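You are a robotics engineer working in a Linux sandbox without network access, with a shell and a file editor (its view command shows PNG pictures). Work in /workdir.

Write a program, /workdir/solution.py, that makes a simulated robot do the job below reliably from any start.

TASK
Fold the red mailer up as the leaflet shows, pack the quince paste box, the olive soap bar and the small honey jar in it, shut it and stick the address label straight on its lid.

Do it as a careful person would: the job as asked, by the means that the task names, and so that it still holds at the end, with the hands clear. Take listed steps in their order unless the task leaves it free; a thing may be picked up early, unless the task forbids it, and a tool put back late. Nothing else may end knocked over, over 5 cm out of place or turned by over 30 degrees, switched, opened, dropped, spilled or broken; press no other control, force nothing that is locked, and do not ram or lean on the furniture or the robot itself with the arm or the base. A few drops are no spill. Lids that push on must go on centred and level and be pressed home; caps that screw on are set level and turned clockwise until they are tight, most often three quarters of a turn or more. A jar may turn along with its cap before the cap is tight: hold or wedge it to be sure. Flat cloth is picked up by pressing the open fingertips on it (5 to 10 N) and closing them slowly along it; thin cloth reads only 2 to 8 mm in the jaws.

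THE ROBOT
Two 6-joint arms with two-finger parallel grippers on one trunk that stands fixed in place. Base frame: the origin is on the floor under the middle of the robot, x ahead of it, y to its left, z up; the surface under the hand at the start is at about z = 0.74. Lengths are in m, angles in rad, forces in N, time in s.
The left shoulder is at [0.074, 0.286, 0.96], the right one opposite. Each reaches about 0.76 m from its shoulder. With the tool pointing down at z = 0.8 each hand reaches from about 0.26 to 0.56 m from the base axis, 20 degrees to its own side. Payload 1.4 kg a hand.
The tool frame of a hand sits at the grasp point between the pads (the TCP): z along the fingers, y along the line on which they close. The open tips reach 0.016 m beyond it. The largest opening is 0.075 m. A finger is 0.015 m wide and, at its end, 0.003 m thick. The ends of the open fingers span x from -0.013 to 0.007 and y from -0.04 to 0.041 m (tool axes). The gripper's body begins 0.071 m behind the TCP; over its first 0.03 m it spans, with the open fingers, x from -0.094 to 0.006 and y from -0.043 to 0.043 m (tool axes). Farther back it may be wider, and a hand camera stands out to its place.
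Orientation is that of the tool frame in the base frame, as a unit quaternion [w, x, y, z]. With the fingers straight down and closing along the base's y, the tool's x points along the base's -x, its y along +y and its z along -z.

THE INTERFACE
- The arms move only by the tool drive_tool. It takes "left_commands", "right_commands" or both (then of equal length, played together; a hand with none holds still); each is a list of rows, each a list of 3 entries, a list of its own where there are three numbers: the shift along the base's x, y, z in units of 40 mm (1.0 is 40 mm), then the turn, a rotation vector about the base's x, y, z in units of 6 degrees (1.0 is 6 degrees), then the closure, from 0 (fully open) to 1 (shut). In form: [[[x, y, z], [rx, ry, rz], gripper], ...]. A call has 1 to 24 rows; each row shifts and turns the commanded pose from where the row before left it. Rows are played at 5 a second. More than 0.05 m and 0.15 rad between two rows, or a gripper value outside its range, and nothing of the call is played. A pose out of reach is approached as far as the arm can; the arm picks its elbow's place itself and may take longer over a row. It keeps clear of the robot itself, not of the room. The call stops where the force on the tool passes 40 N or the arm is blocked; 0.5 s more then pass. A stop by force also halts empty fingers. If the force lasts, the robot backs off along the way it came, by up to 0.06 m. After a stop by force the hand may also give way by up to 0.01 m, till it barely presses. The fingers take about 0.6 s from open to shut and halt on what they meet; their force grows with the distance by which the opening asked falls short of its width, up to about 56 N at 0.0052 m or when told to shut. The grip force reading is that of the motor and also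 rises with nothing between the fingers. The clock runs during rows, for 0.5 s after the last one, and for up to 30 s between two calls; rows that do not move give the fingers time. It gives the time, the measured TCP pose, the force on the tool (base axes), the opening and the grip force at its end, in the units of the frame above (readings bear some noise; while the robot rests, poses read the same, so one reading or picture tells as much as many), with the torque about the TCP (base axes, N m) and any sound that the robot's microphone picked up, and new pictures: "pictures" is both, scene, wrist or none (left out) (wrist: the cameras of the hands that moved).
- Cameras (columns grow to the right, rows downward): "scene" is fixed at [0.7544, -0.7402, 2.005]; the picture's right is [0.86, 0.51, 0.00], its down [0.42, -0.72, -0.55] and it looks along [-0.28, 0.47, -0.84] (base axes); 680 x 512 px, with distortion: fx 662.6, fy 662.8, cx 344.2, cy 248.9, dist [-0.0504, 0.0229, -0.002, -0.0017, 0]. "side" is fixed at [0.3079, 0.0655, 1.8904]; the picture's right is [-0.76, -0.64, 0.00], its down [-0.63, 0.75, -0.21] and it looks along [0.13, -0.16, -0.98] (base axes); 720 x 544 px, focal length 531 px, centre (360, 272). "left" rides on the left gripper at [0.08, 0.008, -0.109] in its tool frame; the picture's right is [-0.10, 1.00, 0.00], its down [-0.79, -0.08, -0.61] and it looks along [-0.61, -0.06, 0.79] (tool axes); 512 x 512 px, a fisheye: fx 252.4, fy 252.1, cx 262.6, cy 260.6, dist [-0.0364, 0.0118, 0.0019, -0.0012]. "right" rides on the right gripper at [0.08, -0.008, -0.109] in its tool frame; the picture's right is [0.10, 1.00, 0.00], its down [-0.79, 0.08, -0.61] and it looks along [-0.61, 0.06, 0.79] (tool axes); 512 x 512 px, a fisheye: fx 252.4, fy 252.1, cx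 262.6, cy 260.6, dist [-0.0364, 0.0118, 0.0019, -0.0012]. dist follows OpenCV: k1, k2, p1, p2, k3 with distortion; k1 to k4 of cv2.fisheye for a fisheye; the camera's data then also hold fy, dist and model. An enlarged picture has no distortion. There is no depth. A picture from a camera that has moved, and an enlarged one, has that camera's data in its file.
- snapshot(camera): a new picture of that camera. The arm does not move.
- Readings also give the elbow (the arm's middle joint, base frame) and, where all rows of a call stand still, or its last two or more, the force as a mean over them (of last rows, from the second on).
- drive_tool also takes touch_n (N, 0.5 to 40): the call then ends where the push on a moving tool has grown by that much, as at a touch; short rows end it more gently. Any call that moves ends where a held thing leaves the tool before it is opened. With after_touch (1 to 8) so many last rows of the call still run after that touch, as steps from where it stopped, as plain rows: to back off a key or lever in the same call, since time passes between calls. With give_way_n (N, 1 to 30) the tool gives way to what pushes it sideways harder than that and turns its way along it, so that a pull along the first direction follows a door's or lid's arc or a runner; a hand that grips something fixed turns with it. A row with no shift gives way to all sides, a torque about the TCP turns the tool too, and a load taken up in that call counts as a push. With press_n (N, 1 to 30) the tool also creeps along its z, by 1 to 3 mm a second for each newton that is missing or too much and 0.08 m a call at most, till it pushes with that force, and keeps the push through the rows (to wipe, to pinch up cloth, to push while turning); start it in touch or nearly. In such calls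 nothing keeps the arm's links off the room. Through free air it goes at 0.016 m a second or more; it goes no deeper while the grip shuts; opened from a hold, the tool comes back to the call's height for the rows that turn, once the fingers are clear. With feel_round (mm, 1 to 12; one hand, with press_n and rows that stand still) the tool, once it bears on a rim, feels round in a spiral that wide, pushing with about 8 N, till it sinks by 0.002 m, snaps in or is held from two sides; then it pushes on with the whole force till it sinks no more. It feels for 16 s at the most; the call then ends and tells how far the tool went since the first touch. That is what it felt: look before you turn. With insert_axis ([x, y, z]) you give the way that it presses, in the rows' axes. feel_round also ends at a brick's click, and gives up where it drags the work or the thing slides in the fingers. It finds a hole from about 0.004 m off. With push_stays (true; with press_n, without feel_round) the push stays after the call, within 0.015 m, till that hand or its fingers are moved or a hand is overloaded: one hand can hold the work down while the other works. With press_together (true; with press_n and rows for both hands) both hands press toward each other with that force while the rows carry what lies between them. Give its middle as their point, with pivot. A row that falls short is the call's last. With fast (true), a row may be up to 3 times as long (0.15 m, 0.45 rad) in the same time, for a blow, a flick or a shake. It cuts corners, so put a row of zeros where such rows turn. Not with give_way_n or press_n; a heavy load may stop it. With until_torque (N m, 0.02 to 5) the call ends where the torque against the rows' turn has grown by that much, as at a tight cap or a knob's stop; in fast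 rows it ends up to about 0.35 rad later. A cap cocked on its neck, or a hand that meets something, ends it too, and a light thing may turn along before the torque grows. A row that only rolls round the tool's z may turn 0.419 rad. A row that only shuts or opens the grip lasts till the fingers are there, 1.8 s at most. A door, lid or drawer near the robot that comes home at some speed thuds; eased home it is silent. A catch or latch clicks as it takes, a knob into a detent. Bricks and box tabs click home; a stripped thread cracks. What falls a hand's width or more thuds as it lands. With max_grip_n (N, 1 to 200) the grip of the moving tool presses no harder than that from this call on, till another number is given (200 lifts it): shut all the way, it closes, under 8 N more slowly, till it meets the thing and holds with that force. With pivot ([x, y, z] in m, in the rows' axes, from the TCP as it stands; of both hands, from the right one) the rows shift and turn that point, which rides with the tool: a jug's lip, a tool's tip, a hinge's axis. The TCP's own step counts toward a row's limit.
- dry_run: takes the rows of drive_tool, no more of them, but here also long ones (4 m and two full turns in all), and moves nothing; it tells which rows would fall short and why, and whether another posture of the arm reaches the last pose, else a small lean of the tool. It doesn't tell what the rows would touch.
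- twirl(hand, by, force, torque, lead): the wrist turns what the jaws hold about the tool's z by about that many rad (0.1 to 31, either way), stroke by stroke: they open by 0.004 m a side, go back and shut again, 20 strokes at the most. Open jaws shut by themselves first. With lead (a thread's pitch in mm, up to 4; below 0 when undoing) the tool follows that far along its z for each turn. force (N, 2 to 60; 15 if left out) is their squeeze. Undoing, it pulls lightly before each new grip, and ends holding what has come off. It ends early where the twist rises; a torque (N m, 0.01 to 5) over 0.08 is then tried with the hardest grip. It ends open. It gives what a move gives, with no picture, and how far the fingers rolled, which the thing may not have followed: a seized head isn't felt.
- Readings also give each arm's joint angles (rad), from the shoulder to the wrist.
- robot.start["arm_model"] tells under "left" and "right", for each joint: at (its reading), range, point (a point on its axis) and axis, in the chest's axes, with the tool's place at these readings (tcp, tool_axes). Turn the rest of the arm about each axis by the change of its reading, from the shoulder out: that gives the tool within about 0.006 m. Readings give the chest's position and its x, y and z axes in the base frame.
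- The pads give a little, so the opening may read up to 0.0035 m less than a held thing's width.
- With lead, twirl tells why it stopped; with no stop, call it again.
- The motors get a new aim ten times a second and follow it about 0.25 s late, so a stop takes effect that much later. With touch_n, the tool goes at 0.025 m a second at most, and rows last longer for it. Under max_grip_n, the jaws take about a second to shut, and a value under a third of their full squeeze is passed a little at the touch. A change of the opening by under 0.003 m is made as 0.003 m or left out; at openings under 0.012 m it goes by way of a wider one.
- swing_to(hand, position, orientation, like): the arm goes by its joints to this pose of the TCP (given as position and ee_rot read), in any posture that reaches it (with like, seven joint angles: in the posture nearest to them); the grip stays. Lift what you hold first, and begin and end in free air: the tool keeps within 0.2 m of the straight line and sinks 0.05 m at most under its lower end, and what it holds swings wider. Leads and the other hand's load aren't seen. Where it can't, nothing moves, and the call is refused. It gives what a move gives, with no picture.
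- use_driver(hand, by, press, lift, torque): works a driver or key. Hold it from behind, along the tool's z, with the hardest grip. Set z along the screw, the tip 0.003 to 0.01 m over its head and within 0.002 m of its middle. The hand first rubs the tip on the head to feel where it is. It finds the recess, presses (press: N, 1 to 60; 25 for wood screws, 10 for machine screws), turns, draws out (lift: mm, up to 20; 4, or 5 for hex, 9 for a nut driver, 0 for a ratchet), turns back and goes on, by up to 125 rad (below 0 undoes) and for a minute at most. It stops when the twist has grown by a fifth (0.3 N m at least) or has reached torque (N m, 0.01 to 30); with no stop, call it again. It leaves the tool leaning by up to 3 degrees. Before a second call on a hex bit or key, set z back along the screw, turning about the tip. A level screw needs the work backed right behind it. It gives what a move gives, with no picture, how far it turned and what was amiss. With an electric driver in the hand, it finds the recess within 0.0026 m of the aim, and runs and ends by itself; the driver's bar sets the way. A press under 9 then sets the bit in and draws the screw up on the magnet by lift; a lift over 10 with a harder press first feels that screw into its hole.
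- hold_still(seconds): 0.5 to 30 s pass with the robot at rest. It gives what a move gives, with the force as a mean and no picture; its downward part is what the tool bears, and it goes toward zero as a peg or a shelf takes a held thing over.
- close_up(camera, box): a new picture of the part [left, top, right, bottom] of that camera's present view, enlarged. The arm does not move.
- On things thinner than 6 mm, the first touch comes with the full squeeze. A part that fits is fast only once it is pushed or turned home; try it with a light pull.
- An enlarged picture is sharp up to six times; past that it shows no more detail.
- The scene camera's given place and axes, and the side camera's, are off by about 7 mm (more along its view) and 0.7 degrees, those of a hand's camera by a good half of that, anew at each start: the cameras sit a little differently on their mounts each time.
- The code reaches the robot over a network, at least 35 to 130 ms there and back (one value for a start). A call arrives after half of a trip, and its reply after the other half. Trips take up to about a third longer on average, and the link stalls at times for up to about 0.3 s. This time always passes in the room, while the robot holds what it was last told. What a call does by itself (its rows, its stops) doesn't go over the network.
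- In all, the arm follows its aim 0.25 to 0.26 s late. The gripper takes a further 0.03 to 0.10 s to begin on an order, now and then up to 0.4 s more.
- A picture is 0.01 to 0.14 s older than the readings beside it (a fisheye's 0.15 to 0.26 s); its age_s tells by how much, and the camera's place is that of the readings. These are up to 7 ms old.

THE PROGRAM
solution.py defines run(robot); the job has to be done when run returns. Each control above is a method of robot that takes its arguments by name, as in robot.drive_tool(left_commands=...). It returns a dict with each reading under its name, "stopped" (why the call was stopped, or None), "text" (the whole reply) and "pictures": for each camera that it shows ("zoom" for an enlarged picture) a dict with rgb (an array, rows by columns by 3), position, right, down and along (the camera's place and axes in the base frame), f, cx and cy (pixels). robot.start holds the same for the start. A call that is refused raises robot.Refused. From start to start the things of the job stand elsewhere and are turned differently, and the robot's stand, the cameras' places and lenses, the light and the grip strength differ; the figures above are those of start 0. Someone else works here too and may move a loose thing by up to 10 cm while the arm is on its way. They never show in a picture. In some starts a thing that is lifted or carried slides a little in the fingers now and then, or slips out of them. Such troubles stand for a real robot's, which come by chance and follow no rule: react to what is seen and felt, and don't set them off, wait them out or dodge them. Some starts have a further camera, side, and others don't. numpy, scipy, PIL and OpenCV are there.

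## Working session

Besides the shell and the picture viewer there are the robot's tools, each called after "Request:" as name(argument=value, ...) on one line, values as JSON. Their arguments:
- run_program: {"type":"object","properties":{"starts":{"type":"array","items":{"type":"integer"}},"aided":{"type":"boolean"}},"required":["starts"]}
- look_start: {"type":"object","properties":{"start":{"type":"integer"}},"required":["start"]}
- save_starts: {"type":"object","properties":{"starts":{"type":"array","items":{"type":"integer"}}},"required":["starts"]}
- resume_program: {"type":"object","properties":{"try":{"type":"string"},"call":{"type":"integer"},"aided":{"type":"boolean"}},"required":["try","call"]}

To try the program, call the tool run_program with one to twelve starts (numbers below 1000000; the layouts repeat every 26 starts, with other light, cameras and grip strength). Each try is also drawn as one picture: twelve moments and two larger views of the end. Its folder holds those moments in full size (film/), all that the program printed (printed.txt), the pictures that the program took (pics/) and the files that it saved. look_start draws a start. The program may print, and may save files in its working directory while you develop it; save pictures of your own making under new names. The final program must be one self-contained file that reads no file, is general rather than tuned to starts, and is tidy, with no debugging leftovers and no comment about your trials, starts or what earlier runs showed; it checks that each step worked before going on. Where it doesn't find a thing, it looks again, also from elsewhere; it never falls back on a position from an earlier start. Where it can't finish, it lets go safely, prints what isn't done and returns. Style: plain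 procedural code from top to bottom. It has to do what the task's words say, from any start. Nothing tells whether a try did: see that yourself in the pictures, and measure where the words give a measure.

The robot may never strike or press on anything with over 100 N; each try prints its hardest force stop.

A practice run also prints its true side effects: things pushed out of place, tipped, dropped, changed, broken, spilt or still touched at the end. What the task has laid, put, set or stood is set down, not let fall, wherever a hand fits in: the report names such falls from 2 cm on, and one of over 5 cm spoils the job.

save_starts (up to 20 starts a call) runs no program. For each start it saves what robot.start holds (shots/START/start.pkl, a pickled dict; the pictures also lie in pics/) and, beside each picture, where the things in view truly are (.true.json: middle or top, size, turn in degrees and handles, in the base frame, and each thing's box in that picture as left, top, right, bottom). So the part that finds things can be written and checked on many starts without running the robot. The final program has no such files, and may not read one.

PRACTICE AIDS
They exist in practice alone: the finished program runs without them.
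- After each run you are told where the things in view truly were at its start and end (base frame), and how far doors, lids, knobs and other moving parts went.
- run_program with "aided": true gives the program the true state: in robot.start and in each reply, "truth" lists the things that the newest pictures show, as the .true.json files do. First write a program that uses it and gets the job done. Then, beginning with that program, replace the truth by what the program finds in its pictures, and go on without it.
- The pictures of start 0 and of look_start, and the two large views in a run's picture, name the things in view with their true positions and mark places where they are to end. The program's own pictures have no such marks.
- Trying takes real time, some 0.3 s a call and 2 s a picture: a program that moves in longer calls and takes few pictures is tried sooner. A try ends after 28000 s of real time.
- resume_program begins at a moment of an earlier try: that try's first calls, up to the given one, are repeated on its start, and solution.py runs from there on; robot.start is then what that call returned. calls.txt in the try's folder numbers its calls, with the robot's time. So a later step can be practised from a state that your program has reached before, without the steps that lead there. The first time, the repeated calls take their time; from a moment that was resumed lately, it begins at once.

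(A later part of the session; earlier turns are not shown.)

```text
truly, parts that move: red mailer left inner wall turns from 90 (shut) to 0 (open) degrees: 0 at the start, -1.1 to 110.3 on the way, 85.1 at the end; red mailer left wall top turns from 90 (shut) to 0 (open) degrees: 0 at the start, -1.1 to 99.3 on the way, 94.2 at the end; red mailer left outer wall turns from 90 (shut) to 0 (open) degrees: 0 at the start, -0.6 to 90.4 on the way, 89.6 at the end; red mailer right front ear turns from 90 (shut) to 0 (open) degrees: -0 at the start, -75 to 161.9 on the way, 89.5 at the end; red mailer left front ear turns from 90 (shut) to 0 (open) degrees: -0 at the start, -77.6 to 167.9 on the way, 89.7 at the end; red mailer left back ear turns from 90 (shut) to 0 (open) degrees: 0 at the start, -77.5 to 148.7 on the way, 89.6 at the end; red mailer front wall turns from 90 (shut) to 0 (open) degrees: 0 at the start, 0 to 160.8 on the way, 89.4 at the end; red mailer right outer wall turns from 90 (shut) to 0 (open) degrees: 0 at the start, -0.1 to 90.4 on the way, 89.6 at the end
Trouble('the label is not on the lid')

start 49: the program ran to its end; ended at 1463 s after 866 calls; force stops 0; side effects: none; picture: runs/109_start49/film.png
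truly, at the start (base frame, m): red mailer middle [0.401, 0.036, 0.741], turned -56.0 degrees; quince paste box middle [0.555, 0.285, 0.749], turned -118.0 degrees; red mailer inside top [0.404, 0.038, 0.743], turned -56.0 degrees; olive soap bar middle [0.32, 0.361, 0.749], turned 98.0 degrees; small honey jar middle [0.374, -0.312, 0.759], turned -14.0 degrees; address label middle [0.452, -0.315, 0.815], turned -86.0 degrees; red mailer left outer wall middle [0.328, 0.144, 0.741], turned to 0.0 degrees (shut 90.0, open 0.0); red mailer left wall top middle [0.309, 0.172, 0.741], turned to 0.0 degrees (shut 90.0, open 0.0); red mailer left front ear middle [0.257, 0.086, 0.741], turned to -0.0 degrees (shut 90.0, open 0.0); red mailer left inner wall middle [0.289, 0.201, 0.741], turned to 0.0 degrees (shut 90.0, open 0.0); red mailer left back ear middle [0.408, 0.189, 0.741], turned to 0.0 degrees (shut 90.0, open 0.0); red mailer front wall middle [0.324, -0.016, 0.741], turned to 0.0 degrees (shut 90.0, open 0.0); red mailer right front ear middle [0.394, -0.117, 0.741], turned to -0.0 degrees (shut 90.0, open 0.0); red mailer back wall middle [0.478, 0.088, 0.741], turned to -0.0 degrees (shut 90.0, open 0.0); red mailer left lid wing middle [0.493, 0.231, 0.741], turned to 0.0 degrees (shut 90.0, open 0.0); red mailer right outer wall middle [0.474, -0.072, 0.741], turned to 0.0 degrees (shut 90.0, open 0.0)
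truly, at the end (base frame, m): red mailer middle [0.437, 0.017, 0.741], turned -89.0 degrees; quince paste box middle [0.437, 0.06, 0.752], turned -178.0 degrees; red mailer inside top [0.441, 0.017, 0.743], turned -89.0 degrees; olive soap bar middle [0.421, -0.012, 0.752], turned -92.0 degrees; small honey jar middle [0.471, -0.022, 0.762], turned -11.0 degrees; address label middle [0.443, 0.016, 0.804], turned -90.0 degrees; label feeder middle [0.492, -0.312, 0.777], turned -86.0 degrees; red mailer left wall top middle [0.436, 0.112, 0.804], turned to 94.1 degrees (shut 90.0, open 0.0); red mailer left front ear middle [0.402, 0.112, 0.772], turned to 89.7 degrees (shut 90.0, open 0.0); red mailer left outer wall middle [0.436, 0.116, 0.773], turned to 89.6 degrees (shut 90.0, open 0.0); red mailer left lid wing middle [0.437, 0.104, 0.779], turned to 89.0 degrees (shut 90.0, open 0.0); red mailer left inner wall middle [0.436, 0.108, 0.773], turned to 85.2 degrees (shut 90.0, open 0.0); red mailer right wall top middle [0.438, -0.078, 0.804], turned to 91.4 degrees (shut 90.0, open 0.0); red mailer left back ear middle [0.47, 0.113, 0.771], turned to 89.6 degrees (shut 90.0, open 0.0); red mailer right outer wall middle [0.439, -0.082, 0.773], turned to 89.6 degrees (shut 90.0, open 0.0); red mailer right inner wall middle [0.438, -0.074, 0.773], turned to 88.0 degrees (shut 90.0, open 0.0)
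truly, parts that move: red mailer left outer wall turns from 90 (shut) to 0 (open) degrees: 0 at the start, -0.5 to 90.4 on the way, 89.6 at the end; red mailer left wall top turns from 90 (shut) to 0 (open) degrees: 0 at the start, -1.2 to 99.3 on the way, 94.1 at the end; red mailer left front ear turns from 90 (shut) to 0 (open) degrees: -0 at the start, -77 to 167.8 on the way, 89.7 at the end; red mailer left inner wall turns from 90 (shut) to 0 (open) degrees: 0 at the start, 0 to 109.7 on the way, 85.2 at the end; red mailer left back ear turns from 90 (shut) to 0 (open) degrees: 0 at the start, -77.1 to 147.4 on the way, 89.6 at the end; red mailer front wall turns from 90 (shut) to 0 (open) degrees: 0 at the start, 0 to 160.6 on the way, 89.4 at the end; red mailer right front ear turns from 90 (shut) to 0 (open) degrees: -0 at the start, -77 to 165 on the way, 89.6 at the end; red mailer back wall turns from 90 (shut) to 0 (open) degrees: -0 at the start, -0.1 to 160.7 on the way, 90.7 at the end
done label

start 50: the program ran to its end; ended at 1550 s after 941 calls; force stops 1, the hardest at 40 N; side effects: none; picture: runs/109_start50/film.png
truly, at the start (base frame, m): red mailer middle [0.421, 0.091, 0.741], turned -70.0 degrees; quince paste box middle [0.453, 0.431, 0.749], turned 54.0 degrees; red mailer inside top [0.424, 0.093, 0.743], turned -70.0 degrees; olive soap bar middle [0.572, 0.35, 0.749], turned 73.0 degrees; small honey jar middle [0.374, -0.203, 0.759], turned -132.0 degrees; address label middle [0.524, -0.286, 0.815], turned -74.0 degrees; red mailer right front ear middle [0.376, -0.055, 0.741], turned to -0.0 degrees (shut 90.0, open 0.0); red mailer left front ear middle [0.293, 0.175, 0.741], turned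 to -0.0 degrees (shut 90.0, open 0.0); red mailer left outer wall middle [0.376, 0.213, 0.741], turned to 0.0 degrees (shut 90.0, open 0.0); red mailer front wall middle [0.333, 0.06, 0.741], turned to 0.0 degrees (shut 90.0, open 0.0); red mailer left wall top middle [0.365, 0.246, 0.741], turned to 0.0 degrees (shut 90.0, open 0.0); red mailer right outer wall middle [0.465, -0.031, 0.741], turned to 0.0 degrees (shut 90.0, open 0.0); red mailer right wall top middle [0.477, -0.064, 0.741], turned to 0.0 degrees (shut 90.0, open 0.0); red mailer left inner wall middle [0.353, 0.278, 0.741], turned to 0.0 degrees (shut 90.0, open 0.0); red mailer right inner wall middle [0.488, -0.096, 0.741], turned to 0.0 degrees (shut 90.0, open 0.0); red mailer left back ear middle [0.465, 0.237, 0.741], turned to 0.0 degrees (shut 90.0, open 0.0)
truly, at the end (base frame, m): red mailer middle [0.431, 0.018, 0.741], turned -89.0 degrees; quince paste box middle [0.434, 0.064, 0.752], turned 0.0 degrees; red mailer inside top [0.435, 0.019, 0.743], turned -89.0 degrees; olive soap bar middle [0.413, -0.006, 0.752], turned -88.0 degrees; small honey jar middle [0.461, -0.023, 0.762], turned -162.0 degrees; address label middle [0.433, 0.019, 0.805], turned -89.0 degrees; red mailer left wall top middle [0.43, 0.114, 0.804], turned to 94.5 degrees (shut 90.0, open 0.0); red mailer left front ear middle [0.395, 0.113, 0.772], turned to 89.6 degrees (shut 90.0, open 0.0); red mailer left outer wall middle [0.429, 0.117, 0.773], turned to 89.6 degrees (shut 90.0, open 0.0); red mailer left lid wing middle [0.43, 0.106, 0.779], turned to 89.0 degrees (shut 90.0, open 0.0); red mailer left inner wall middle [0.43, 0.11, 0.773], turned to 84.8 degrees (shut 90.0, open 0.0); red mailer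 left back ear middle [0.463, 0.114, 0.771], turned to 89.6 degrees (shut 90.0, open 0.0); red mailer right wall top middle [0.432, -0.077, 0.804], turned to 94.2 degrees (shut 90.0, open 0.0); red mailer right front ear middle [0.397, -0.077, 0.772], turned to 89.5 degrees (shut 90.0, open 0.0); label feeder middle [0.562, -0.274, 0.777], turned -74.0 degrees; red mailer right outer wall middle [0.432, -0.08, 0.773], turned to 89.6 degrees (shut 90.0, open 0.0)
truly, parts that move: red mailer right front ear turns from 90 (shut) to 0 (open) degrees: -0 at the start, -69.4 to 159.2 on the way, 89.5 at the end; red mailer left front ear turns from 90 (shut) to 0 (open) degrees: -0 at the start, -75.7 to 168.2 on the way, 89.6 at the end; red mailer left outer wall turns from 90 (shut) to 0 (open) degrees: 0 at the start, -0.1 to 90.5 on the way, 89.6 at the end; red mailer front wall turns from 90 (shut) to 0 (open) degrees: 0 at the start, -0.2 to 160.2 on the way, 89.4 at the end; red mailer left wall top turns from 90 (shut) to 0 (open) degrees: 0 at the start, 0 to 99.3 on the way, 94.5 at the end; red mailer right outer wall turns from 90 (shut) to 0 (open) degrees: 0 at the start, -0.1 to 90.4 on the way, 89.6 at the end; red mailer right wall top turns from 90 (shut) to 0 (open) degrees: 0 at the start, -0.6 to 99.4 on the way, 94.2 at the end; red mailer left inner wall turns from 90 (shut) to 0 (open) degrees: 0 at the start, 0 to 109.9 on the way, 84.8 at the end
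done label

start 51: the program ran to its end; ended at 1470 s after 900 calls; force stops 0; side effects: none; picture: runs/109_start51/film.png
truly, at the start (base frame, m): red mailer middle [0.443, -0.09, 0.741], turned -31.0 degrees; quince paste box middle [0.362, 0.185, 0.749], turned 5.0 degrees; red mailer inside top [0.445, -0.087, 0.743], turned -31.0 degrees; olive soap bar middle [0.407, 0.322, 0.749], turned -147.0 degrees; small honey jar middle [0.311, -0.537, 0.759], turned 110.0 degrees; address label middle [0.426, -0.422, 0.815], turned -97.0 degrees; red mailer left inner wall middle [0.272, 0.012, 0.741], turned to 0.0 degrees (shut 90.0, open 0.0); red mailer left wall top middle [0.301, -0.005, 0.741], turned to 0.0 degrees (shut 90.0, open 0.0); red mailer left outer wall middle [0.331, -0.023, 0.741], turned to 0.0 degrees (shut 90.0, open 0.0); red mailer left back ear middle [0.385, 0.051, 0.741], turned to 0.0 degrees (shut 90.0, open 0.0); red mailer left front ear middle [0.29, -0.106, 0.741], turned to -0.0 degrees (shut 90.0, open 0.0); red mailer left lid wing middle [0.444, 0.126, 0.741], turned to 0.0 degrees (shut 90.0, open 0.0); red mailer back wall middle [0.491, -0.01, 0.741], turned to -0.0 degrees (shut 90.0, open 0.0); label feeder middle [0.466, -0.426, 0.777], turned -97.0 degrees; red mailer front wall middle [0.395, -0.17, 0.741], turned to 0.0 degrees (shut 90.0, open 0.0); red mailer lid middle [0.538, 0.068, 0.741], turned to -0.0 degrees (shut 90.0, open 0.0)
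truly, at the end (base frame, m): red mailer middle [0.429, 0.011, 0.741], turned -58.0 degrees; quince paste box middle [0.408, 0.05, 0.752], turned 34.0 degrees; red mailer inside top [0.432, 0.013, 0.743], turned -58.0 degrees; olive soap bar middle [0.426, -0.02, 0.752], turned 122.0 degrees; small honey jar middle [0.481, 0.0, 0.762], turned -159.0 degrees; address label middle [0.429, 0.008, 0.804], turned -56.0 degrees; label feeder middle [0.466, -0.426, 0.777], turned -97.0 degrees; red mailer left wall top middle [0.378, 0.092, 0.804], turned to 92.6 degrees (shut 90.0, open 0.0); red mailer left back ear middle [0.407, 0.11, 0.771], turned to 89.6 degrees (shut 90.0, open 0.0); red mailer left outer wall middle [0.377, 0.095, 0.773], turned to 89.6 degrees (shut 90.0, open 0.0); red mailer left lid wing middle [0.383, 0.086, 0.779], turned to 89.0 degrees (shut 90.0, open 0.0); red mailer left inner wall middle [0.38, 0.089, 0.773], turned to 86.8 degrees (shut 90.0, open 0.0); red mailer left front ear middle [0.349, 0.073, 0.772], turned to 89.8 degrees (shut 90.0, open 0.0); red mailer right front ear middle [0.451, -0.088, 0.772], turned to 89.5 degrees (shut 90.0, open 0.0); red mailer right wall top middle [0.48, -0.069, 0.804], turned to 92.9 degrees (shut 90.0, open 0.0); red mailer right outer wall middle [0.482, -0.072, 0.773], turned to 89.6 degrees (shut 90.0, open 0.0)
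truly, parts that move: red mailer left inner wall turns from 90 (shut) to 0 (open) degrees: 0 at the start, 0 to 111.7 on the way, 86.8 at the end; red mailer left wall top turns from 90 (shut) to 0 (open) degrees: 0 at the start, -0.5 to 99.2 on the way, 92.6 at the end; red mailer left outer wall turns from 90 (shut) to 0 (open) degrees: 0 at the start, 0 to 90.4 on the way, 89.6 at the end; red mailer left back ear turns from 90 (shut) to 0 (open) degrees: 0 at the start, -77.5 to 147 on the way, 89.6 at the end; red mailer left front ear turns from 90 (shut) to 0 (open) degrees: -0 at the start, -77.3 to 168.2 on the way, 89.8 at the end; red mailer left lid wing turns from 90 (shut) to 0 (open) degrees: 0 at the start, -2 to 129.8 on the way, 89 at the end; red mailer back wall turns from 90 (shut) to 0 (open) degrees: -0 at the start, -0.3 to 160.8 on the way, 90.7 at the end; red mailer front wall turns from 90 (shut) to 0 (open) degrees: 0 at the start, 0 to 160.7 on the way, 89.5 at the end
done label

start 27: the program ran to its end; ended at 385 s after 258 calls; force stops 0; side effects: none; picture: runs/109_start27/film.png
truly, at the start (base frame, m): red mailer middle [0.394, 0.096, 0.741], turned -92.0 degrees; quince paste box middle [0.406, 0.411, 0.749], turned -14.0 degrees; red mailer inside top [0.398, 0.096, 0.743], turned -92.0 degrees; olive soap bar middle [0.543, 0.502, 0.749], turned -22.0 degrees; small honey jar middle [0.51, -0.222, 0.759], turned 172.0 degrees; address label middle [0.674, -0.245, 0.815], turned -92.0 degrees; red mailer right front ear middle [0.299, -0.024, 0.741], turned to -0.0 degrees (shut 90.0, open 0.0); red mailer left front ear middle [0.306, 0.221, 0.741], turned to -0.0 degrees (shut 90.0,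 open 0.0); red mailer left wall top middle [0.399, 0.261, 0.741], turned to 0.0 degrees (shut 90.0, open 0.0); red mailer left inner wall middle [0.4, 0.295, 0.741], turned to 0.0 degrees (shut 90.0, open 0.0); red mailer left outer wall middle [0.398, 0.226, 0.741], turned to 0.0 degrees (shut 90.0, open 0.0); red mailer front wall middle [0.302, 0.098, 0.741], turned to 0.0 degrees (shut 90.0, open 0.0); red mailer right outer wall middle [0.391, -0.034, 0.741], turned to 0.0 degrees (shut 90.0, open 0.0); red mailer right wall top middle [0.39, -0.069, 0.741], turned to 0.0 degrees (shut 90.0, open 0.0); red mailer right inner wall middle [0.389, -0.103, 0.741], turned to 0.0 degrees (shut 90.0, open 0.0); red mailer left back ear middle [0.49, 0.215, 0.741], turned to 0.0 degrees (shut 90.0, open 0.0)
truly, at the end (base frame, m): red mailer middle [0.394, 0.096, 0.741], turned -92.0 degrees; quince paste box middle [0.406, 0.411, 0.749], turned -14.0 degrees; red mailer inside top [0.398, 0.096, 0.743], turned -92.0 degrees; olive soap bar middle [0.543, 0.502, 0.749], turned -22.0 degrees; small honey jar middle [0.502, -0.227, 0.759], turned 170.0 degrees; address label middle [0.674, -0.245, 0.815], turned -92.0 degrees; red mailer left front ear middle [0.306, 0.221, 0.741], turned to -0.0 degrees (shut 90.0, open 0.0); red mailer left inner wall middle [0.4, 0.295, 0.741], turned to 0.0 degrees (shut 90.0, open 0.0); red mailer left wall top middle [0.399, 0.261, 0.741], turned to 0.0 degrees (shut 90.0, open 0.0); red mailer left outer wall middle [0.398, 0.226, 0.741], turned to 0.0 degrees (shut 90.0, open 0.0); red mailer left back ear middle [0.49, 0.215, 0.741], turned to 0.0 degrees (shut 90.0, open 0.0); red mailer front wall middle [0.302, 0.098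, 0.741], turned to 0.0 degrees (shut 90.0, open 0.0); red mailer right inner wall middle [0.389, -0.103, 0.741], turned to 0.0 degrees (shut 90.0, open 0.0); red mailer right wall top middle [0.39, -0.069, 0.741], turned to 0.0 degrees (shut 90.0, open 0.0); red mailer back wall middle [0.488, 0.093, 0.741], turned to -0.0 degrees (shut 90.0, open 0.0); red mailer left lid wing middle [0.583, 0.201, 0.741], turned to 0.0 degrees (shut 90.0, open 0.0)
truly, parts that move: red mailer right front ear turns from 90 (shut) to 0 (open) degrees: -0 at the start, -0 to -0 on the way, -0 at the end; red mailer left front ear turns from 90 (shut) to 0 (open) degrees: -0 at the start, -0 to -0 on the way, -0 at the end; red mailer left wall top turns from 90 (shut) to 0 (open) degrees: 0 at the start, 0 to 0 on the way, 0 at the end; red mailer left inner wall turns from 90 (shut) to 0 (open) degrees: 0 at the start, 0 to 0 on the way, 0 at the end; red mailer left outer wall turns from 90 (shut) to 0 (open) degrees: 0 at the start, 0 to 0 on the way, 0 at the end; red mailer front wall turns from 90 (shut) to 0 (open) degrees: 0 at the start, 0 to 0 on the way, 0 at the end; red mailer right outer wall turns from 90 (shut) to 0 (open) degrees: 0 at the start, 0 to 0 on the way, 0 at the end; red mailer right wall top turns from 90 (shut) to 0 (open) degrees: 0 at the start, 0 to 0 on the way, 0 at the end
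Trouble('the small honey jar stays in the way')

start 29: the program ran to its end; ended at 1705 s after 1012 calls; force stops 0; side effects: none; picture: runs/109_start29/film.png
truly, at the start (base frame, m): red mailer middle [0.332, 0.036, 0.741], turned -80.0 degrees; quince paste box middle [0.263, 0.446, 0.749], turned 131.0 degrees; red mailer inside top [0.336, 0.036, 0.743], turned -80.0 degrees; olive soap bar middle [0.359, 0.36, 0.749], turned -65.0 degrees; small honey jar middle [0.247, -0.275, 0.759], turned -104.0 degrees; address label middle [0.333, -0.383, 0.815], turned -110.0 degrees; red mailer right outer wall middle [0.353, -0.092, 0.741], turned to 0.0 degrees (shut 90.0, open 0.0); red mailer right wall top middle [0.359, -0.127, 0.741], turned to 0.0 degrees (shut 90.0, open 0.0); red mailer right front ear middle [0.262, -0.1, 0.741], turned to -0.0 degrees (shut 90.0, open 0.0); red mailer right inner wall middle [0.365, -0.161, 0.741], turned to 0.0 degrees (shut 90.0, open 0.0); red mailer right back ear middle [0.443, -0.07, 0.741], turned to 0.0 degrees (shut 90.0, open 0.0); red mailer front wall middle [0.24, 0.02, 0.741], turned to 0.0 degrees (shut 90.0, open 0.0); red mailer left outer wall middle [0.31, 0.164, 0.741], turned to 0.0 degrees (shut 90.0, open 0.0); red mailer left wall top middle [0.305, 0.198, 0.741], turned to 0.0 degrees (shut 90.0, open 0.0); red mailer back wall middle [0.424, 0.051, 0.741], turned to -0.0 degrees (shut 90.0, open 0.0); red mailer left front ear middle [0.221, 0.141, 0.741], turned to -0.0 degrees (shut 90.0, open 0.0)
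truly, at the end (base frame, m): red mailer middle [0.444, 0.024, 0.741], turned -86.0 degrees; quince paste box middle [0.445, 0.067, 0.752], turned 10.0 degrees; red mailer inside top [0.448, 0.024, 0.743], turned -86.0 degrees; address label middle [0.442, 0.025, 0.804], turned -85.0 degrees; label feeder middle [0.372, -0.396, 0.777], turned -110.0 degrees; red mailer left wall top middle [0.437, 0.119, 0.804], turned to 94.2 degrees (shut 90.0, open 0.0); red mailer left front ear middle [0.403, 0.116, 0.772], turned to 89.5 degrees (shut 90.0, open 0.0); red mailer left outer wall middle [0.437, 0.122, 0.773], turned to 89.6 degrees (shut 90.0, open 0.0); red mailer left lid wing middle [0.439, 0.111, 0.779], turned to 89.0 degrees (shut 90.0, open 0.0); red mailer left inner wall middle [0.438, 0.115, 0.773], turned to 85.1 degrees (shut 90.0, open 0.0); red mailer left back ear middle [0.471, 0.121, 0.771], turned to 89.6 degrees (shut 90.0, open 0.0); red mailer right wall top middle [0.451, -0.071, 0.805], turned to 89.7 degrees (shut 90.0, open 0.0); red mailer right front ear middle [0.417, -0.073, 0.772], turned to 89.5 degrees (shut 90.0, open 0.0); red mailer right outer wall middle [0.451, -0.074, 0.773], turned to 89.6 degrees (shut 90.0, open 0.0); red mailer right inner wall middle [0.451, -0.067, 0.774], turned to 89.6 degrees (shut 90.0, open 0.0); red mailer right lid wing middle [0.451, -0.063, 0.779], turned to 89.0 degrees (shut 90.0, open 0.0)
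truly, parts that move: red mailer right outer wall turns from 90 (shut) to 0 (open) degrees: 0 at the start, -0.5 to 90.4 on the way, 89.6 at the end; red mailer right wall top turns from 90 (shut) to 0 (open) degrees: 0 at the start, -1.3 to 99.3 on the way, 89.7 at the end; red mailer right front ear turns from 90 (shut) to 0 (open) degrees: -0 at the start, -72.2 to 163.6 on the way, 89.5 at the end; red mailer right inner wall turns from 90 (shut) to 0 (open) degrees: 0 at the start, 0 to 110.3 on the way, 89.6 at the end; red mailer right back ear turns from 90 (shut) to 0 (open) degrees: 0 at the start, -77.2 to 154.7 on the way, 89.5 at the end; red mailer front wall turns from 90 (shut) to 0 (open) degrees: 0 at the start, 0 to 160.5 on the way, 89.4 at the end; red mailer left outer wall turns from 90 (shut) to 0 (open) degrees: 0 at the start, -0.1 to 90.4 on the way, 89.6 at the end; red mailer left wall top turns from 90 (shut) to 0 (open) degrees: 0 at the start, -0.5 to 99.5 on the way, 94.2 at the end
done label

start 31: the program ran to its end; ended at 1477 s after 889 calls; force stops 0; side effects: none; picture: runs/109_start31/film.png
truly, at the start (base frame, m): red mailer middle [0.432, -0.016, 0.741], turned -96.0 degrees; quince paste box middle [0.474, 0.32, 0.749], turned -131.0 degrees; red mailer inside top [0.436, -0.016, 0.743], turned -96.0 degrees; olive soap bar middle [0.338, 0.244, 0.749], turned 144.0 degrees; small honey jar middle [0.331, -0.386, 0.759], turned 123.0 degrees; address label middle [0.41, -0.524, 0.815], turned -121.0 degrees; red mailer left front ear middle [0.354, 0.115, 0.741], turned to -0.0 degrees (shut 90.0, open 0.0); red mailer right front ear middle [0.329, -0.128, 0.741], turned to -0.0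 degrees (shut 90.0, open 0.0); red mailer right wall top middle [0.416, -0.18, 0.741], turned to 0.0 degrees (shut 90.0, open 0.0); red mailer right inner wall middle [0.412, -0.214, 0.741], turned to 0.0 degrees (shut 90.0, open 0.0); red mailer right outer wall middle [0.419, -0.145, 0.741], turned to 0.0 degrees (shut 90.0, open 0.0); red mailer front wall middle [0.34, -0.007, 0.741], turned to 0.0 degrees (shut 90.0, open 0.0); red mailer left outer wall middle [0.446, 0.113, 0.741], turned to 0.0 degrees (shut 90.0, open 0.0); red mailer left wall top middle [0.449, 0.148, 0.741], turned to 0.0 degrees (shut 90.0, open 0.0); red mailer left inner wall middle [0.453, 0.182, 0.741], turned to 0.0 degrees (shut 90.0, open 0.0); red mailer right back ear middle [0.511, -0.147, 0.741], turned to 0.0 degrees (shut 90.0, open 0.0)
truly, at the end (base frame, m): red mailer middle [0.439, 0.018, 0.741], turned -89.0 degrees; quince paste box middle [0.438, 0.061, 0.752], turned -179.0 degrees; red mailer inside top [0.443, 0.018, 0.743], turned -89.0 degrees; small honey jar middle [0.471, -0.023, 0.762], turned 173.0 degrees; address label middle [0.444, 0.013, 0.805], turned -89.0 degrees; red mailer left wall top middle [0.436, 0.113, 0.804], turned to 93.9 degrees (shut 90.0, open 0.0); red mailer left front ear middle [0.402, 0.112, 0.772], turned to 89.7 degrees (shut 90.0, open 0.0); red mailer left outer wall middle [0.436, 0.117, 0.773], turned to 89.6 degrees (shut 90.0, open 0.0); red mailer left lid wing middle [0.437, 0.106, 0.779], turned to 89.0 degrees (shut 90.0, open 0.0); red mailer left inner wall middle [0.437, 0.11, 0.773], turned to 85.5 degrees (shut 90.0, open 0.0); red mailer left back ear middle [0.47, 0.114, 0.771], turned to 89.6 degrees (shut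 90.0, open 0.0); red mailer right wall top middle [0.441, -0.077, 0.804], turned to 94.2 degrees (shut 90.0, open 0.0); red mailer right outer wall middle [0.441, -0.08, 0.773], turned to 89.6 degrees (shut 90.0, open 0.0); red mailer right inner wall middle [0.441, -0.073, 0.773], turned to 85.2 degrees (shut 90.0, open 0.0); red mailer right lid wing middle [0.442, -0.069, 0.779], turned to 89.0 degrees (shut 90.0, open 0.0); label feeder middle [0.445, -0.545, 0.777], turned -121.0 degrees
truly, parts that move: red mailer left front ear turns from 90 (shut) to 0 (open) degrees: -0 at the start, -78.3 to 168.9 on the way, 89.7 at the end; red mailer right front ear turns from 90 (shut) to 0 (open) degrees: -0 at the start, -78.3 to 161.3 on the way, 89.5 at the end; red mailer right wall top turns from 90 (shut) to 0 (open) degrees: 0 at the start, -0.5 to 99.5 on the way, 94.2 at the end; red mailer right inner wall turns from 90 (shut) to 0 (open) degrees: 0 at the start, 0 to 99.2 on the way, 85.2 at the end; red mailer right outer wall turns from 90 (shut) to 0 (open) degrees: 0 at the start, -0.1 to 90.4 on the way, 89.6 at the end; red mailer front wall turns from 90 (shut) to 0 (open) degrees: 0 at the start, 0 to 161.1 on the way, 89.4 at the end; red mailer left outer wall turns from 90 (shut) to 0 (open) degrees: 0 at the start, -0.1 to 90.4 on the way, 89.6 at the end; red mailer left wall top turns from 90 (shut) to 0 (open) degrees: 0 at the start, -1.4 to 99.4 on the way, 93.9 at the end
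done label

start 32: the program ran to its end; ended at 1492 s after 902 calls; force stops 1, the hardest at 40 N; side effects: none; picture: runs/109_start32/film.png
truly, at the start (base frame, m): red mailer middle [0.38, -0.051, 0.741], turned -84.0 degrees; quince paste box middle [0.555, 0.309, 0.749], turned 170.0 degrees; red mailer inside top [0.384, -0.051, 0.743], turned -84.0 degrees; olive soap bar middle [0.338, 0.341, 0.749], turned 68.0 degrees; small honey jar middle [0.404, -0.472, 0.759], turned -104.0 degrees; address label middle [0.532, -0.446, 0.815], turned -114.0 degrees; red mailer left wall top middle [0.363, 0.113, 0.741], turned to 0.0 degrees (shut 90.0, open 0.0); red mailer left inner wall middle [0.36, 0.147, 0.741], turned to 0.0 degrees (shut 90.0, open 0.0); red mailer left front ear middle [0.276, 0.062, 0.741], turned to -0.0 degrees (shut 90.0, open 0.0); red mailer left outer wall middle [0.367, 0.078, 0.741], turned to 0.0 degrees (shut 90.0, open 0.0); red mailer left back ear middle [0.459, 0.08, 0.741], turned to 0.0 degrees (shut 90.0, open 0.0); red mailer front wall middle [0.288, -0.06, 0.741], turned to 0.0 degrees (shut 90.0, open 0.0); red mailer back wall middle [0.473, -0.041, 0.741], turned to -0.0 degrees (shut 90.0, open 0.0); red mailer left lid wing middle [0.553, 0.078, 0.741], turned to 0.0 degrees (shut 90.0, open 0.0); label feeder middle [0.569, -0.462, 0.777], turned -114.0 degrees; red mailer lid middle [0.563, -0.032, 0.741], turned to -0.0 degrees (shut 90.0, open 0.0)
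truly, at the end (base frame, m): red mailer middle [0.432, 0.018, 0.741], turned -90.0 degrees; quince paste box middle [0.434, 0.063, 0.752], turned 180.0 degrees; red mailer inside top [0.436, 0.018, 0.743], turned -90.0 degrees; olive soap bar middle [0.413, -0.006, 0.752], turned -89.0 degrees; small honey jar middle [0.465, -0.022, 0.762], turned -79.0 degrees; address label middle [0.435, 0.016, 0.804], turned -90.0 degrees; red mailer left wall top middle [0.432, 0.113, 0.804], turned to 94.1 degrees (shut 90.0, open 0.0); red mailer left front ear middle [0.398, 0.113, 0.772], turned to 89.7 degrees (shut 90.0, open 0.0); red mailer left outer wall middle [0.432, 0.117, 0.773], turned to 89.6 degrees (shut 90.0, open 0.0); red mailer left lid wing middle [0.433, 0.106, 0.779], turned to 89.0 degrees (shut 90.0, open 0.0); red mailer left inner wall middle [0.432, 0.11, 0.773], turned to 85.2 degrees (shut 90.0, open 0.0); red mailer right wall top middle [0.432, -0.077, 0.804], turned to 92.4 degrees (shut 90.0, open 0.0); red mailer left back ear middle [0.466, 0.113, 0.771], turned to 89.6 degrees (shut 90.0, open 0.0); red mailer right front ear middle [0.398, -0.077, 0.772], turned to 89.5 degrees (shut 90.0, open 0.0); red mailer right outer wall middle [0.432, -0.08, 0.773], turned to 89.6 degrees (shut 90.0, open 0.0); red mailer right inner wall middle [0.432, -0.073, 0.773], turned to 87.0 degrees (shut 90.0, open 0.0)
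truly, parts that move: red mailer left wall top turns from 90 (shut) to 0 (open) degrees: 0 at the start, -0.4 to 98.9 on the way, 94.1 at the end; red mailer left inner wall turns from 90 (shut) to 0 (open) degrees: 0 at the start, 0 to 105.7 on the way, 85.2 at the end; red mailer left front ear turns from 90 (shut) to 0 (open) degrees: -0 at the start, -78.9 to 166.6 on the way, 89.7 at the end; red mailer left outer wall turns from 90 (shut) to 0 (open) degrees: 0 at the start, -0.1 to 90.4 on the way, 89.6 at the end; red mailer left back ear turns from 90 (shut) to 0 (open) degrees: 0 at the start, -77.2 to 149.4 on the way, 89.6 at the end; red mailer front wall turns from 90 (shut) to 0 (open) degrees: 0 at the start, 0 to 161.4 on the way, 89.4 at the end; red mailer back wall turns from 90 (shut) to 0 (open) degrees: -0 at the start, -0 to 160.7 on the way, 90.7 at the end; red mailer left lid wing turns from 90 (shut) to 0 (open) degrees: 0 at the start, -0.8 to 129.3 on the way, 89 at the end
done label

start 33: the program ran to its end; ended at 1530 s after 930 calls; force stops 0; side effects: none; picture: runs/109_start33/film.png
truly, at the start (base frame, m): red mailer middle [0.542, -0.159, 0.741], turned 87.0 degrees; quince paste box middle [0.308, 0.205, 0.749], turned -162.0 degrees; red mailer inside top [0.538, -0.158, 0.743], turned 87.0 degrees; olive soap bar middle [0.444, 0.292, 0.749], turned -176.0 degrees; small honey jar middle [0.346, -0.325, 0.759], turned -85.0 degrees; address label middle [0.515, -0.49, 0.815], turned -86.0 degrees; red mailer left lid wing middle [0.351, -0.258, 0.741], turned to 0.0 degrees (shut 90.0, open 0.0); red mailer lid middle [0.358, -0.148, 0.741], turned to -0.0 degrees (shut 90.0, open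 0.0); red mailer tuck flap middle [0.271, -0.142, 0.741], turned to -0.0 degrees (shut 90.0, open 0.0); red mailer right lid wing middle [0.364, -0.037, 0.741], turned to 0.0 degrees (shut 90.0, open 0.0); red mailer left back ear middle [0.444, -0.275, 0.741], turned to 0.0 degrees (shut 90.0, open 0.0); red mailer back wall middle [0.449, -0.153, 0.741], turned to -0.0 degrees (shut 90.0, open 0.0); red mailer right back ear middle [0.458, -0.031, 0.741], turned to 0.0 degrees (shut 90.0, open 0.0); red mailer left outer wall middle [0.535, -0.288, 0.741], turned to 0.0 degrees (shut 90.0, open 0.0); red mailer left wall top middle [0.533, -0.323, 0.741], turned to 0.0 degrees (shut 90.0, open 0.0); red mailer left inner wall middle [0.531, -0.357, 0.741], turned to 0.0 degrees (shut 90.0, open 0.0)
truly, at the end (base frame, m): red mailer middle [0.427, 0.014, 0.741], turned -58.0 degrees; quince paste box middle [0.406, 0.052, 0.752], turned -148.0 degrees; red mailer inside top [0.43, 0.016, 0.743], turned -58.0 degrees; olive soap bar middle [0.424, -0.017, 0.752], turned 122.0 degrees; small honey jar middle [0.476, -0.002, 0.762], turned -34.0 degrees; address label middle [0.426, 0.01, 0.804], turned -57.0 degrees; red mailer left wall top middle [0.377, 0.095, 0.804], turned to 93.4 degrees (shut 90.0, open 0.0); red mailer left back ear middle [0.405, 0.112, 0.771], turned to 89.6 degrees (shut 90.0, open 0.0); red mailer left outer wall middle [0.375, 0.097, 0.773], turned to 89.6 degrees (shut 90.0, open 0.0); red mailer left lid wing middle [0.381, 0.088, 0.779], turned to 89.0 degrees (shut 90.0, open 0.0); red mailer left inner wall middle [0.379, 0.091, 0.773], turned to 85.9 degrees (shut 90.0, open 0.0); red mailer left front ear middle [0.348, 0.076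, 0.772], turned to 89.6 degrees (shut 90.0, open 0.0); red mailer right front ear middle [0.448, -0.085, 0.772], turned to 89.6 degrees (shut 90.0, open 0.0); red mailer right wall top middle [0.477, -0.067, 0.804], turned to 93.0 degrees (shut 90.0, open 0.0); red mailer right outer wall middle [0.479, -0.07, 0.773], turned to 89.6 degrees (shut 90.0, open 0.0); red mailer right lid wing middle [0.474, -0.06, 0.779], turned to 89.0 degrees (shut 90.0, open 0.0)
truly, parts that move: red mailer left lid wing turns from 90 (shut) to 0 (open) degrees: 0 at the start, -0.5 to 130.4 on the way, 89 at the end; red mailer lid turns from 90 (shut) to 0 (open) degrees: -0 at the start, -20 to 91.4 on the way, 91.4 at the end; red mailer tuck flap turns from 90 (shut) to 0 (open) degrees: -0 at the start, -0 to 114 on the way, 88.1 at the end; red mailer right lid wing turns from 90 (shut) to 0 (open) degrees: 0 at the start, -0.2 to 130.4 on the way, 89 at the end; red mailer left back ear turns from 90 (shut) to 0 (open) degrees: 0 at the start, -77.8 to 150.3 on the way, 89.6 at the end; red mailer back wall turns from 90 (shut) to 0 (open) degrees: -0 at the start, -0 to 160.9 on the way, 90.8 at the end; red mailer right back ear turns from 90 (shut) to 0 (open) degrees: 0 at the start, -77.8 to 156.1 on the way, 89.6 at the end; red mailer left outer wall turns from 90 (shut) to 0 (open) degrees: 0 at the start, -0.1 to 90.4 on the way, 89.6 at the end
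done label

start 34: the program ran to its end; ended at 1581 s after 978 calls; force stops 0; side effects: none; picture: runs/109_start34/film.png
truly, at the start (base frame, m): red mailer middle [0.508, -0.128, 0.741], turned 87.0 degrees; quince paste box middle [0.355, 0.26, 0.749], turned 117.0 degrees; red mailer inside top [0.504, -0.128, 0.743], turned 87.0 degrees; olive soap bar middle [0.458, 0.299, 0.749], turned 117.0 degrees; small honey jar middle [0.291, -0.481, 0.759], turned 89.0 degrees; address label middle [0.378, -0.458, 0.815], turned -102.0 degrees; red mailer left back ear middle [0.41, -0.246, 0.741], turned to 0.0 degrees (shut 90.0, open 0.0); red mailer left lid wing middle [0.317, -0.23, 0.741], turned to 0.0 degrees (shut 90.0, open 0.0); red mailer right lid wing middle [0.328, -0.009, 0.741], turned to 0.0 degrees (shut 90.0, open 0.0); red mailer right back ear middle [0.422, -0.001, 0.741], turned to 0.0 degrees (shut 90.0, open 0.0); red mailer left outer wall middle [0.502, -0.258, 0.741], turned to 0.0 degrees (shut 90.0, open 0.0); red mailer left wall top middle [0.5, -0.293, 0.741], turned to 0.0 degrees (shut 90.0, open 0.0); red mailer lid middle [0.323, -0.119, 0.741], turned to -0.0 degrees (shut 90.0, open 0.0); red mailer back wall middle [0.415, -0.124, 0.741], turned to -0.0 degrees (shut 90.0, open 0.0); red mailer left inner wall middle [0.498, -0.327, 0.741], turned to 0.0 degrees (shut 90.0, open 0.0); label feeder middle [0.417, -0.466, 0.777], turned -102.0 degrees
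truly, at the end (base frame, m): red mailer middle [0.442, 0.016, 0.741], turned -60.0 degrees; quince paste box middle [0.421, 0.053, 0.752], turned -146.0 degrees; olive soap bar middle [0.434, -0.016, 0.752], turned 119.0 degrees; small honey jar middle [0.481, -0.006, 0.762], turned -77.0 degrees; address label middle [0.445, 0.012, 0.805], turned -60.0 degrees; label feeder middle [0.417, -0.466, 0.777], turned -102.0 degrees; red mailer left wall top middle [0.393, 0.098, 0.804], turned to 92.6 degrees (shut 90.0, open 0.0); red mailer left back ear middle [0.422, 0.115, 0.771], turned to 89.6 degrees (shut 90.0, open 0.0); red mailer left outer wall middle [0.392, 0.101, 0.773], turned to 89.6 degrees (shut 90.0, open 0.0); red mailer left lid wing middle [0.398, 0.091, 0.779], turned to 89.0 degrees (shut 90.0, open 0.0); red mailer left inner wall middle [0.395, 0.095, 0.773], turned to 86.7 degrees (shut 90.0, open 0.0); red mailer left front ear middle [0.364, 0.08, 0.772], turned to 89.7 degrees (shut 90.0, open 0.0); red mailer right front ear middle [0.46, -0.084, 0.772], turned to 89.6 degrees (shut 90.0, open 0.0); red mailer right wall top middle [0.49, -0.066, 0.804], turned to 92.6 degrees (shut 90.0, open 0.0); red mailer right outer wall middle [0.492, -0.069, 0.773], turned to 89.6 degrees (shut 90.0, open 0.0); red mailer right lid wing middle [0.487, -0.059, 0.779], turned to 89.0 degrees (shut 90.0, open 0.0)
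truly, parts that move: red mailer left back ear turns from 90 (shut) to 0 (open) degrees: 0 at the start, -77.7 to 148.3 on the way, 89.6 at the end; red mailer left lid wing turns from 90 (shut) to 0 (open) degrees: 0 at the start, -1.9 to 129.9 on the way, 89 at the end; red mailer right lid wing turns from 90 (shut) to 0 (open) degrees: 0 at the start, 0 to 131.1 on the way, 89 at the end; red mailer right back ear turns from 90 (shut) to 0 (open) degrees: 0 at the start, -77.7 to 147.8 on the way, 89.5 at the end; red mailer left outer wall turns from 90 (shut) to 0 (open) degrees: 0 at the start, -0.2 to 90.4 on the way, 89.6 at the end; red mailer left wall top turns from 90 (shut) to 0 (open) degrees: 0 at the start, -0.5 to 99.3 on the way, 92.6 at the end; red mailer lid turns from 90 (shut) to 0 (open) degrees: -0 at the start, -19.5 to 91.5 on the way, 91.5 at the end; red mailer back wall turns from 90 (shut) to 0 (open) degrees: -0 at the start, -0.4 to 160.9 on the way, 90.7 at the end
done label
```

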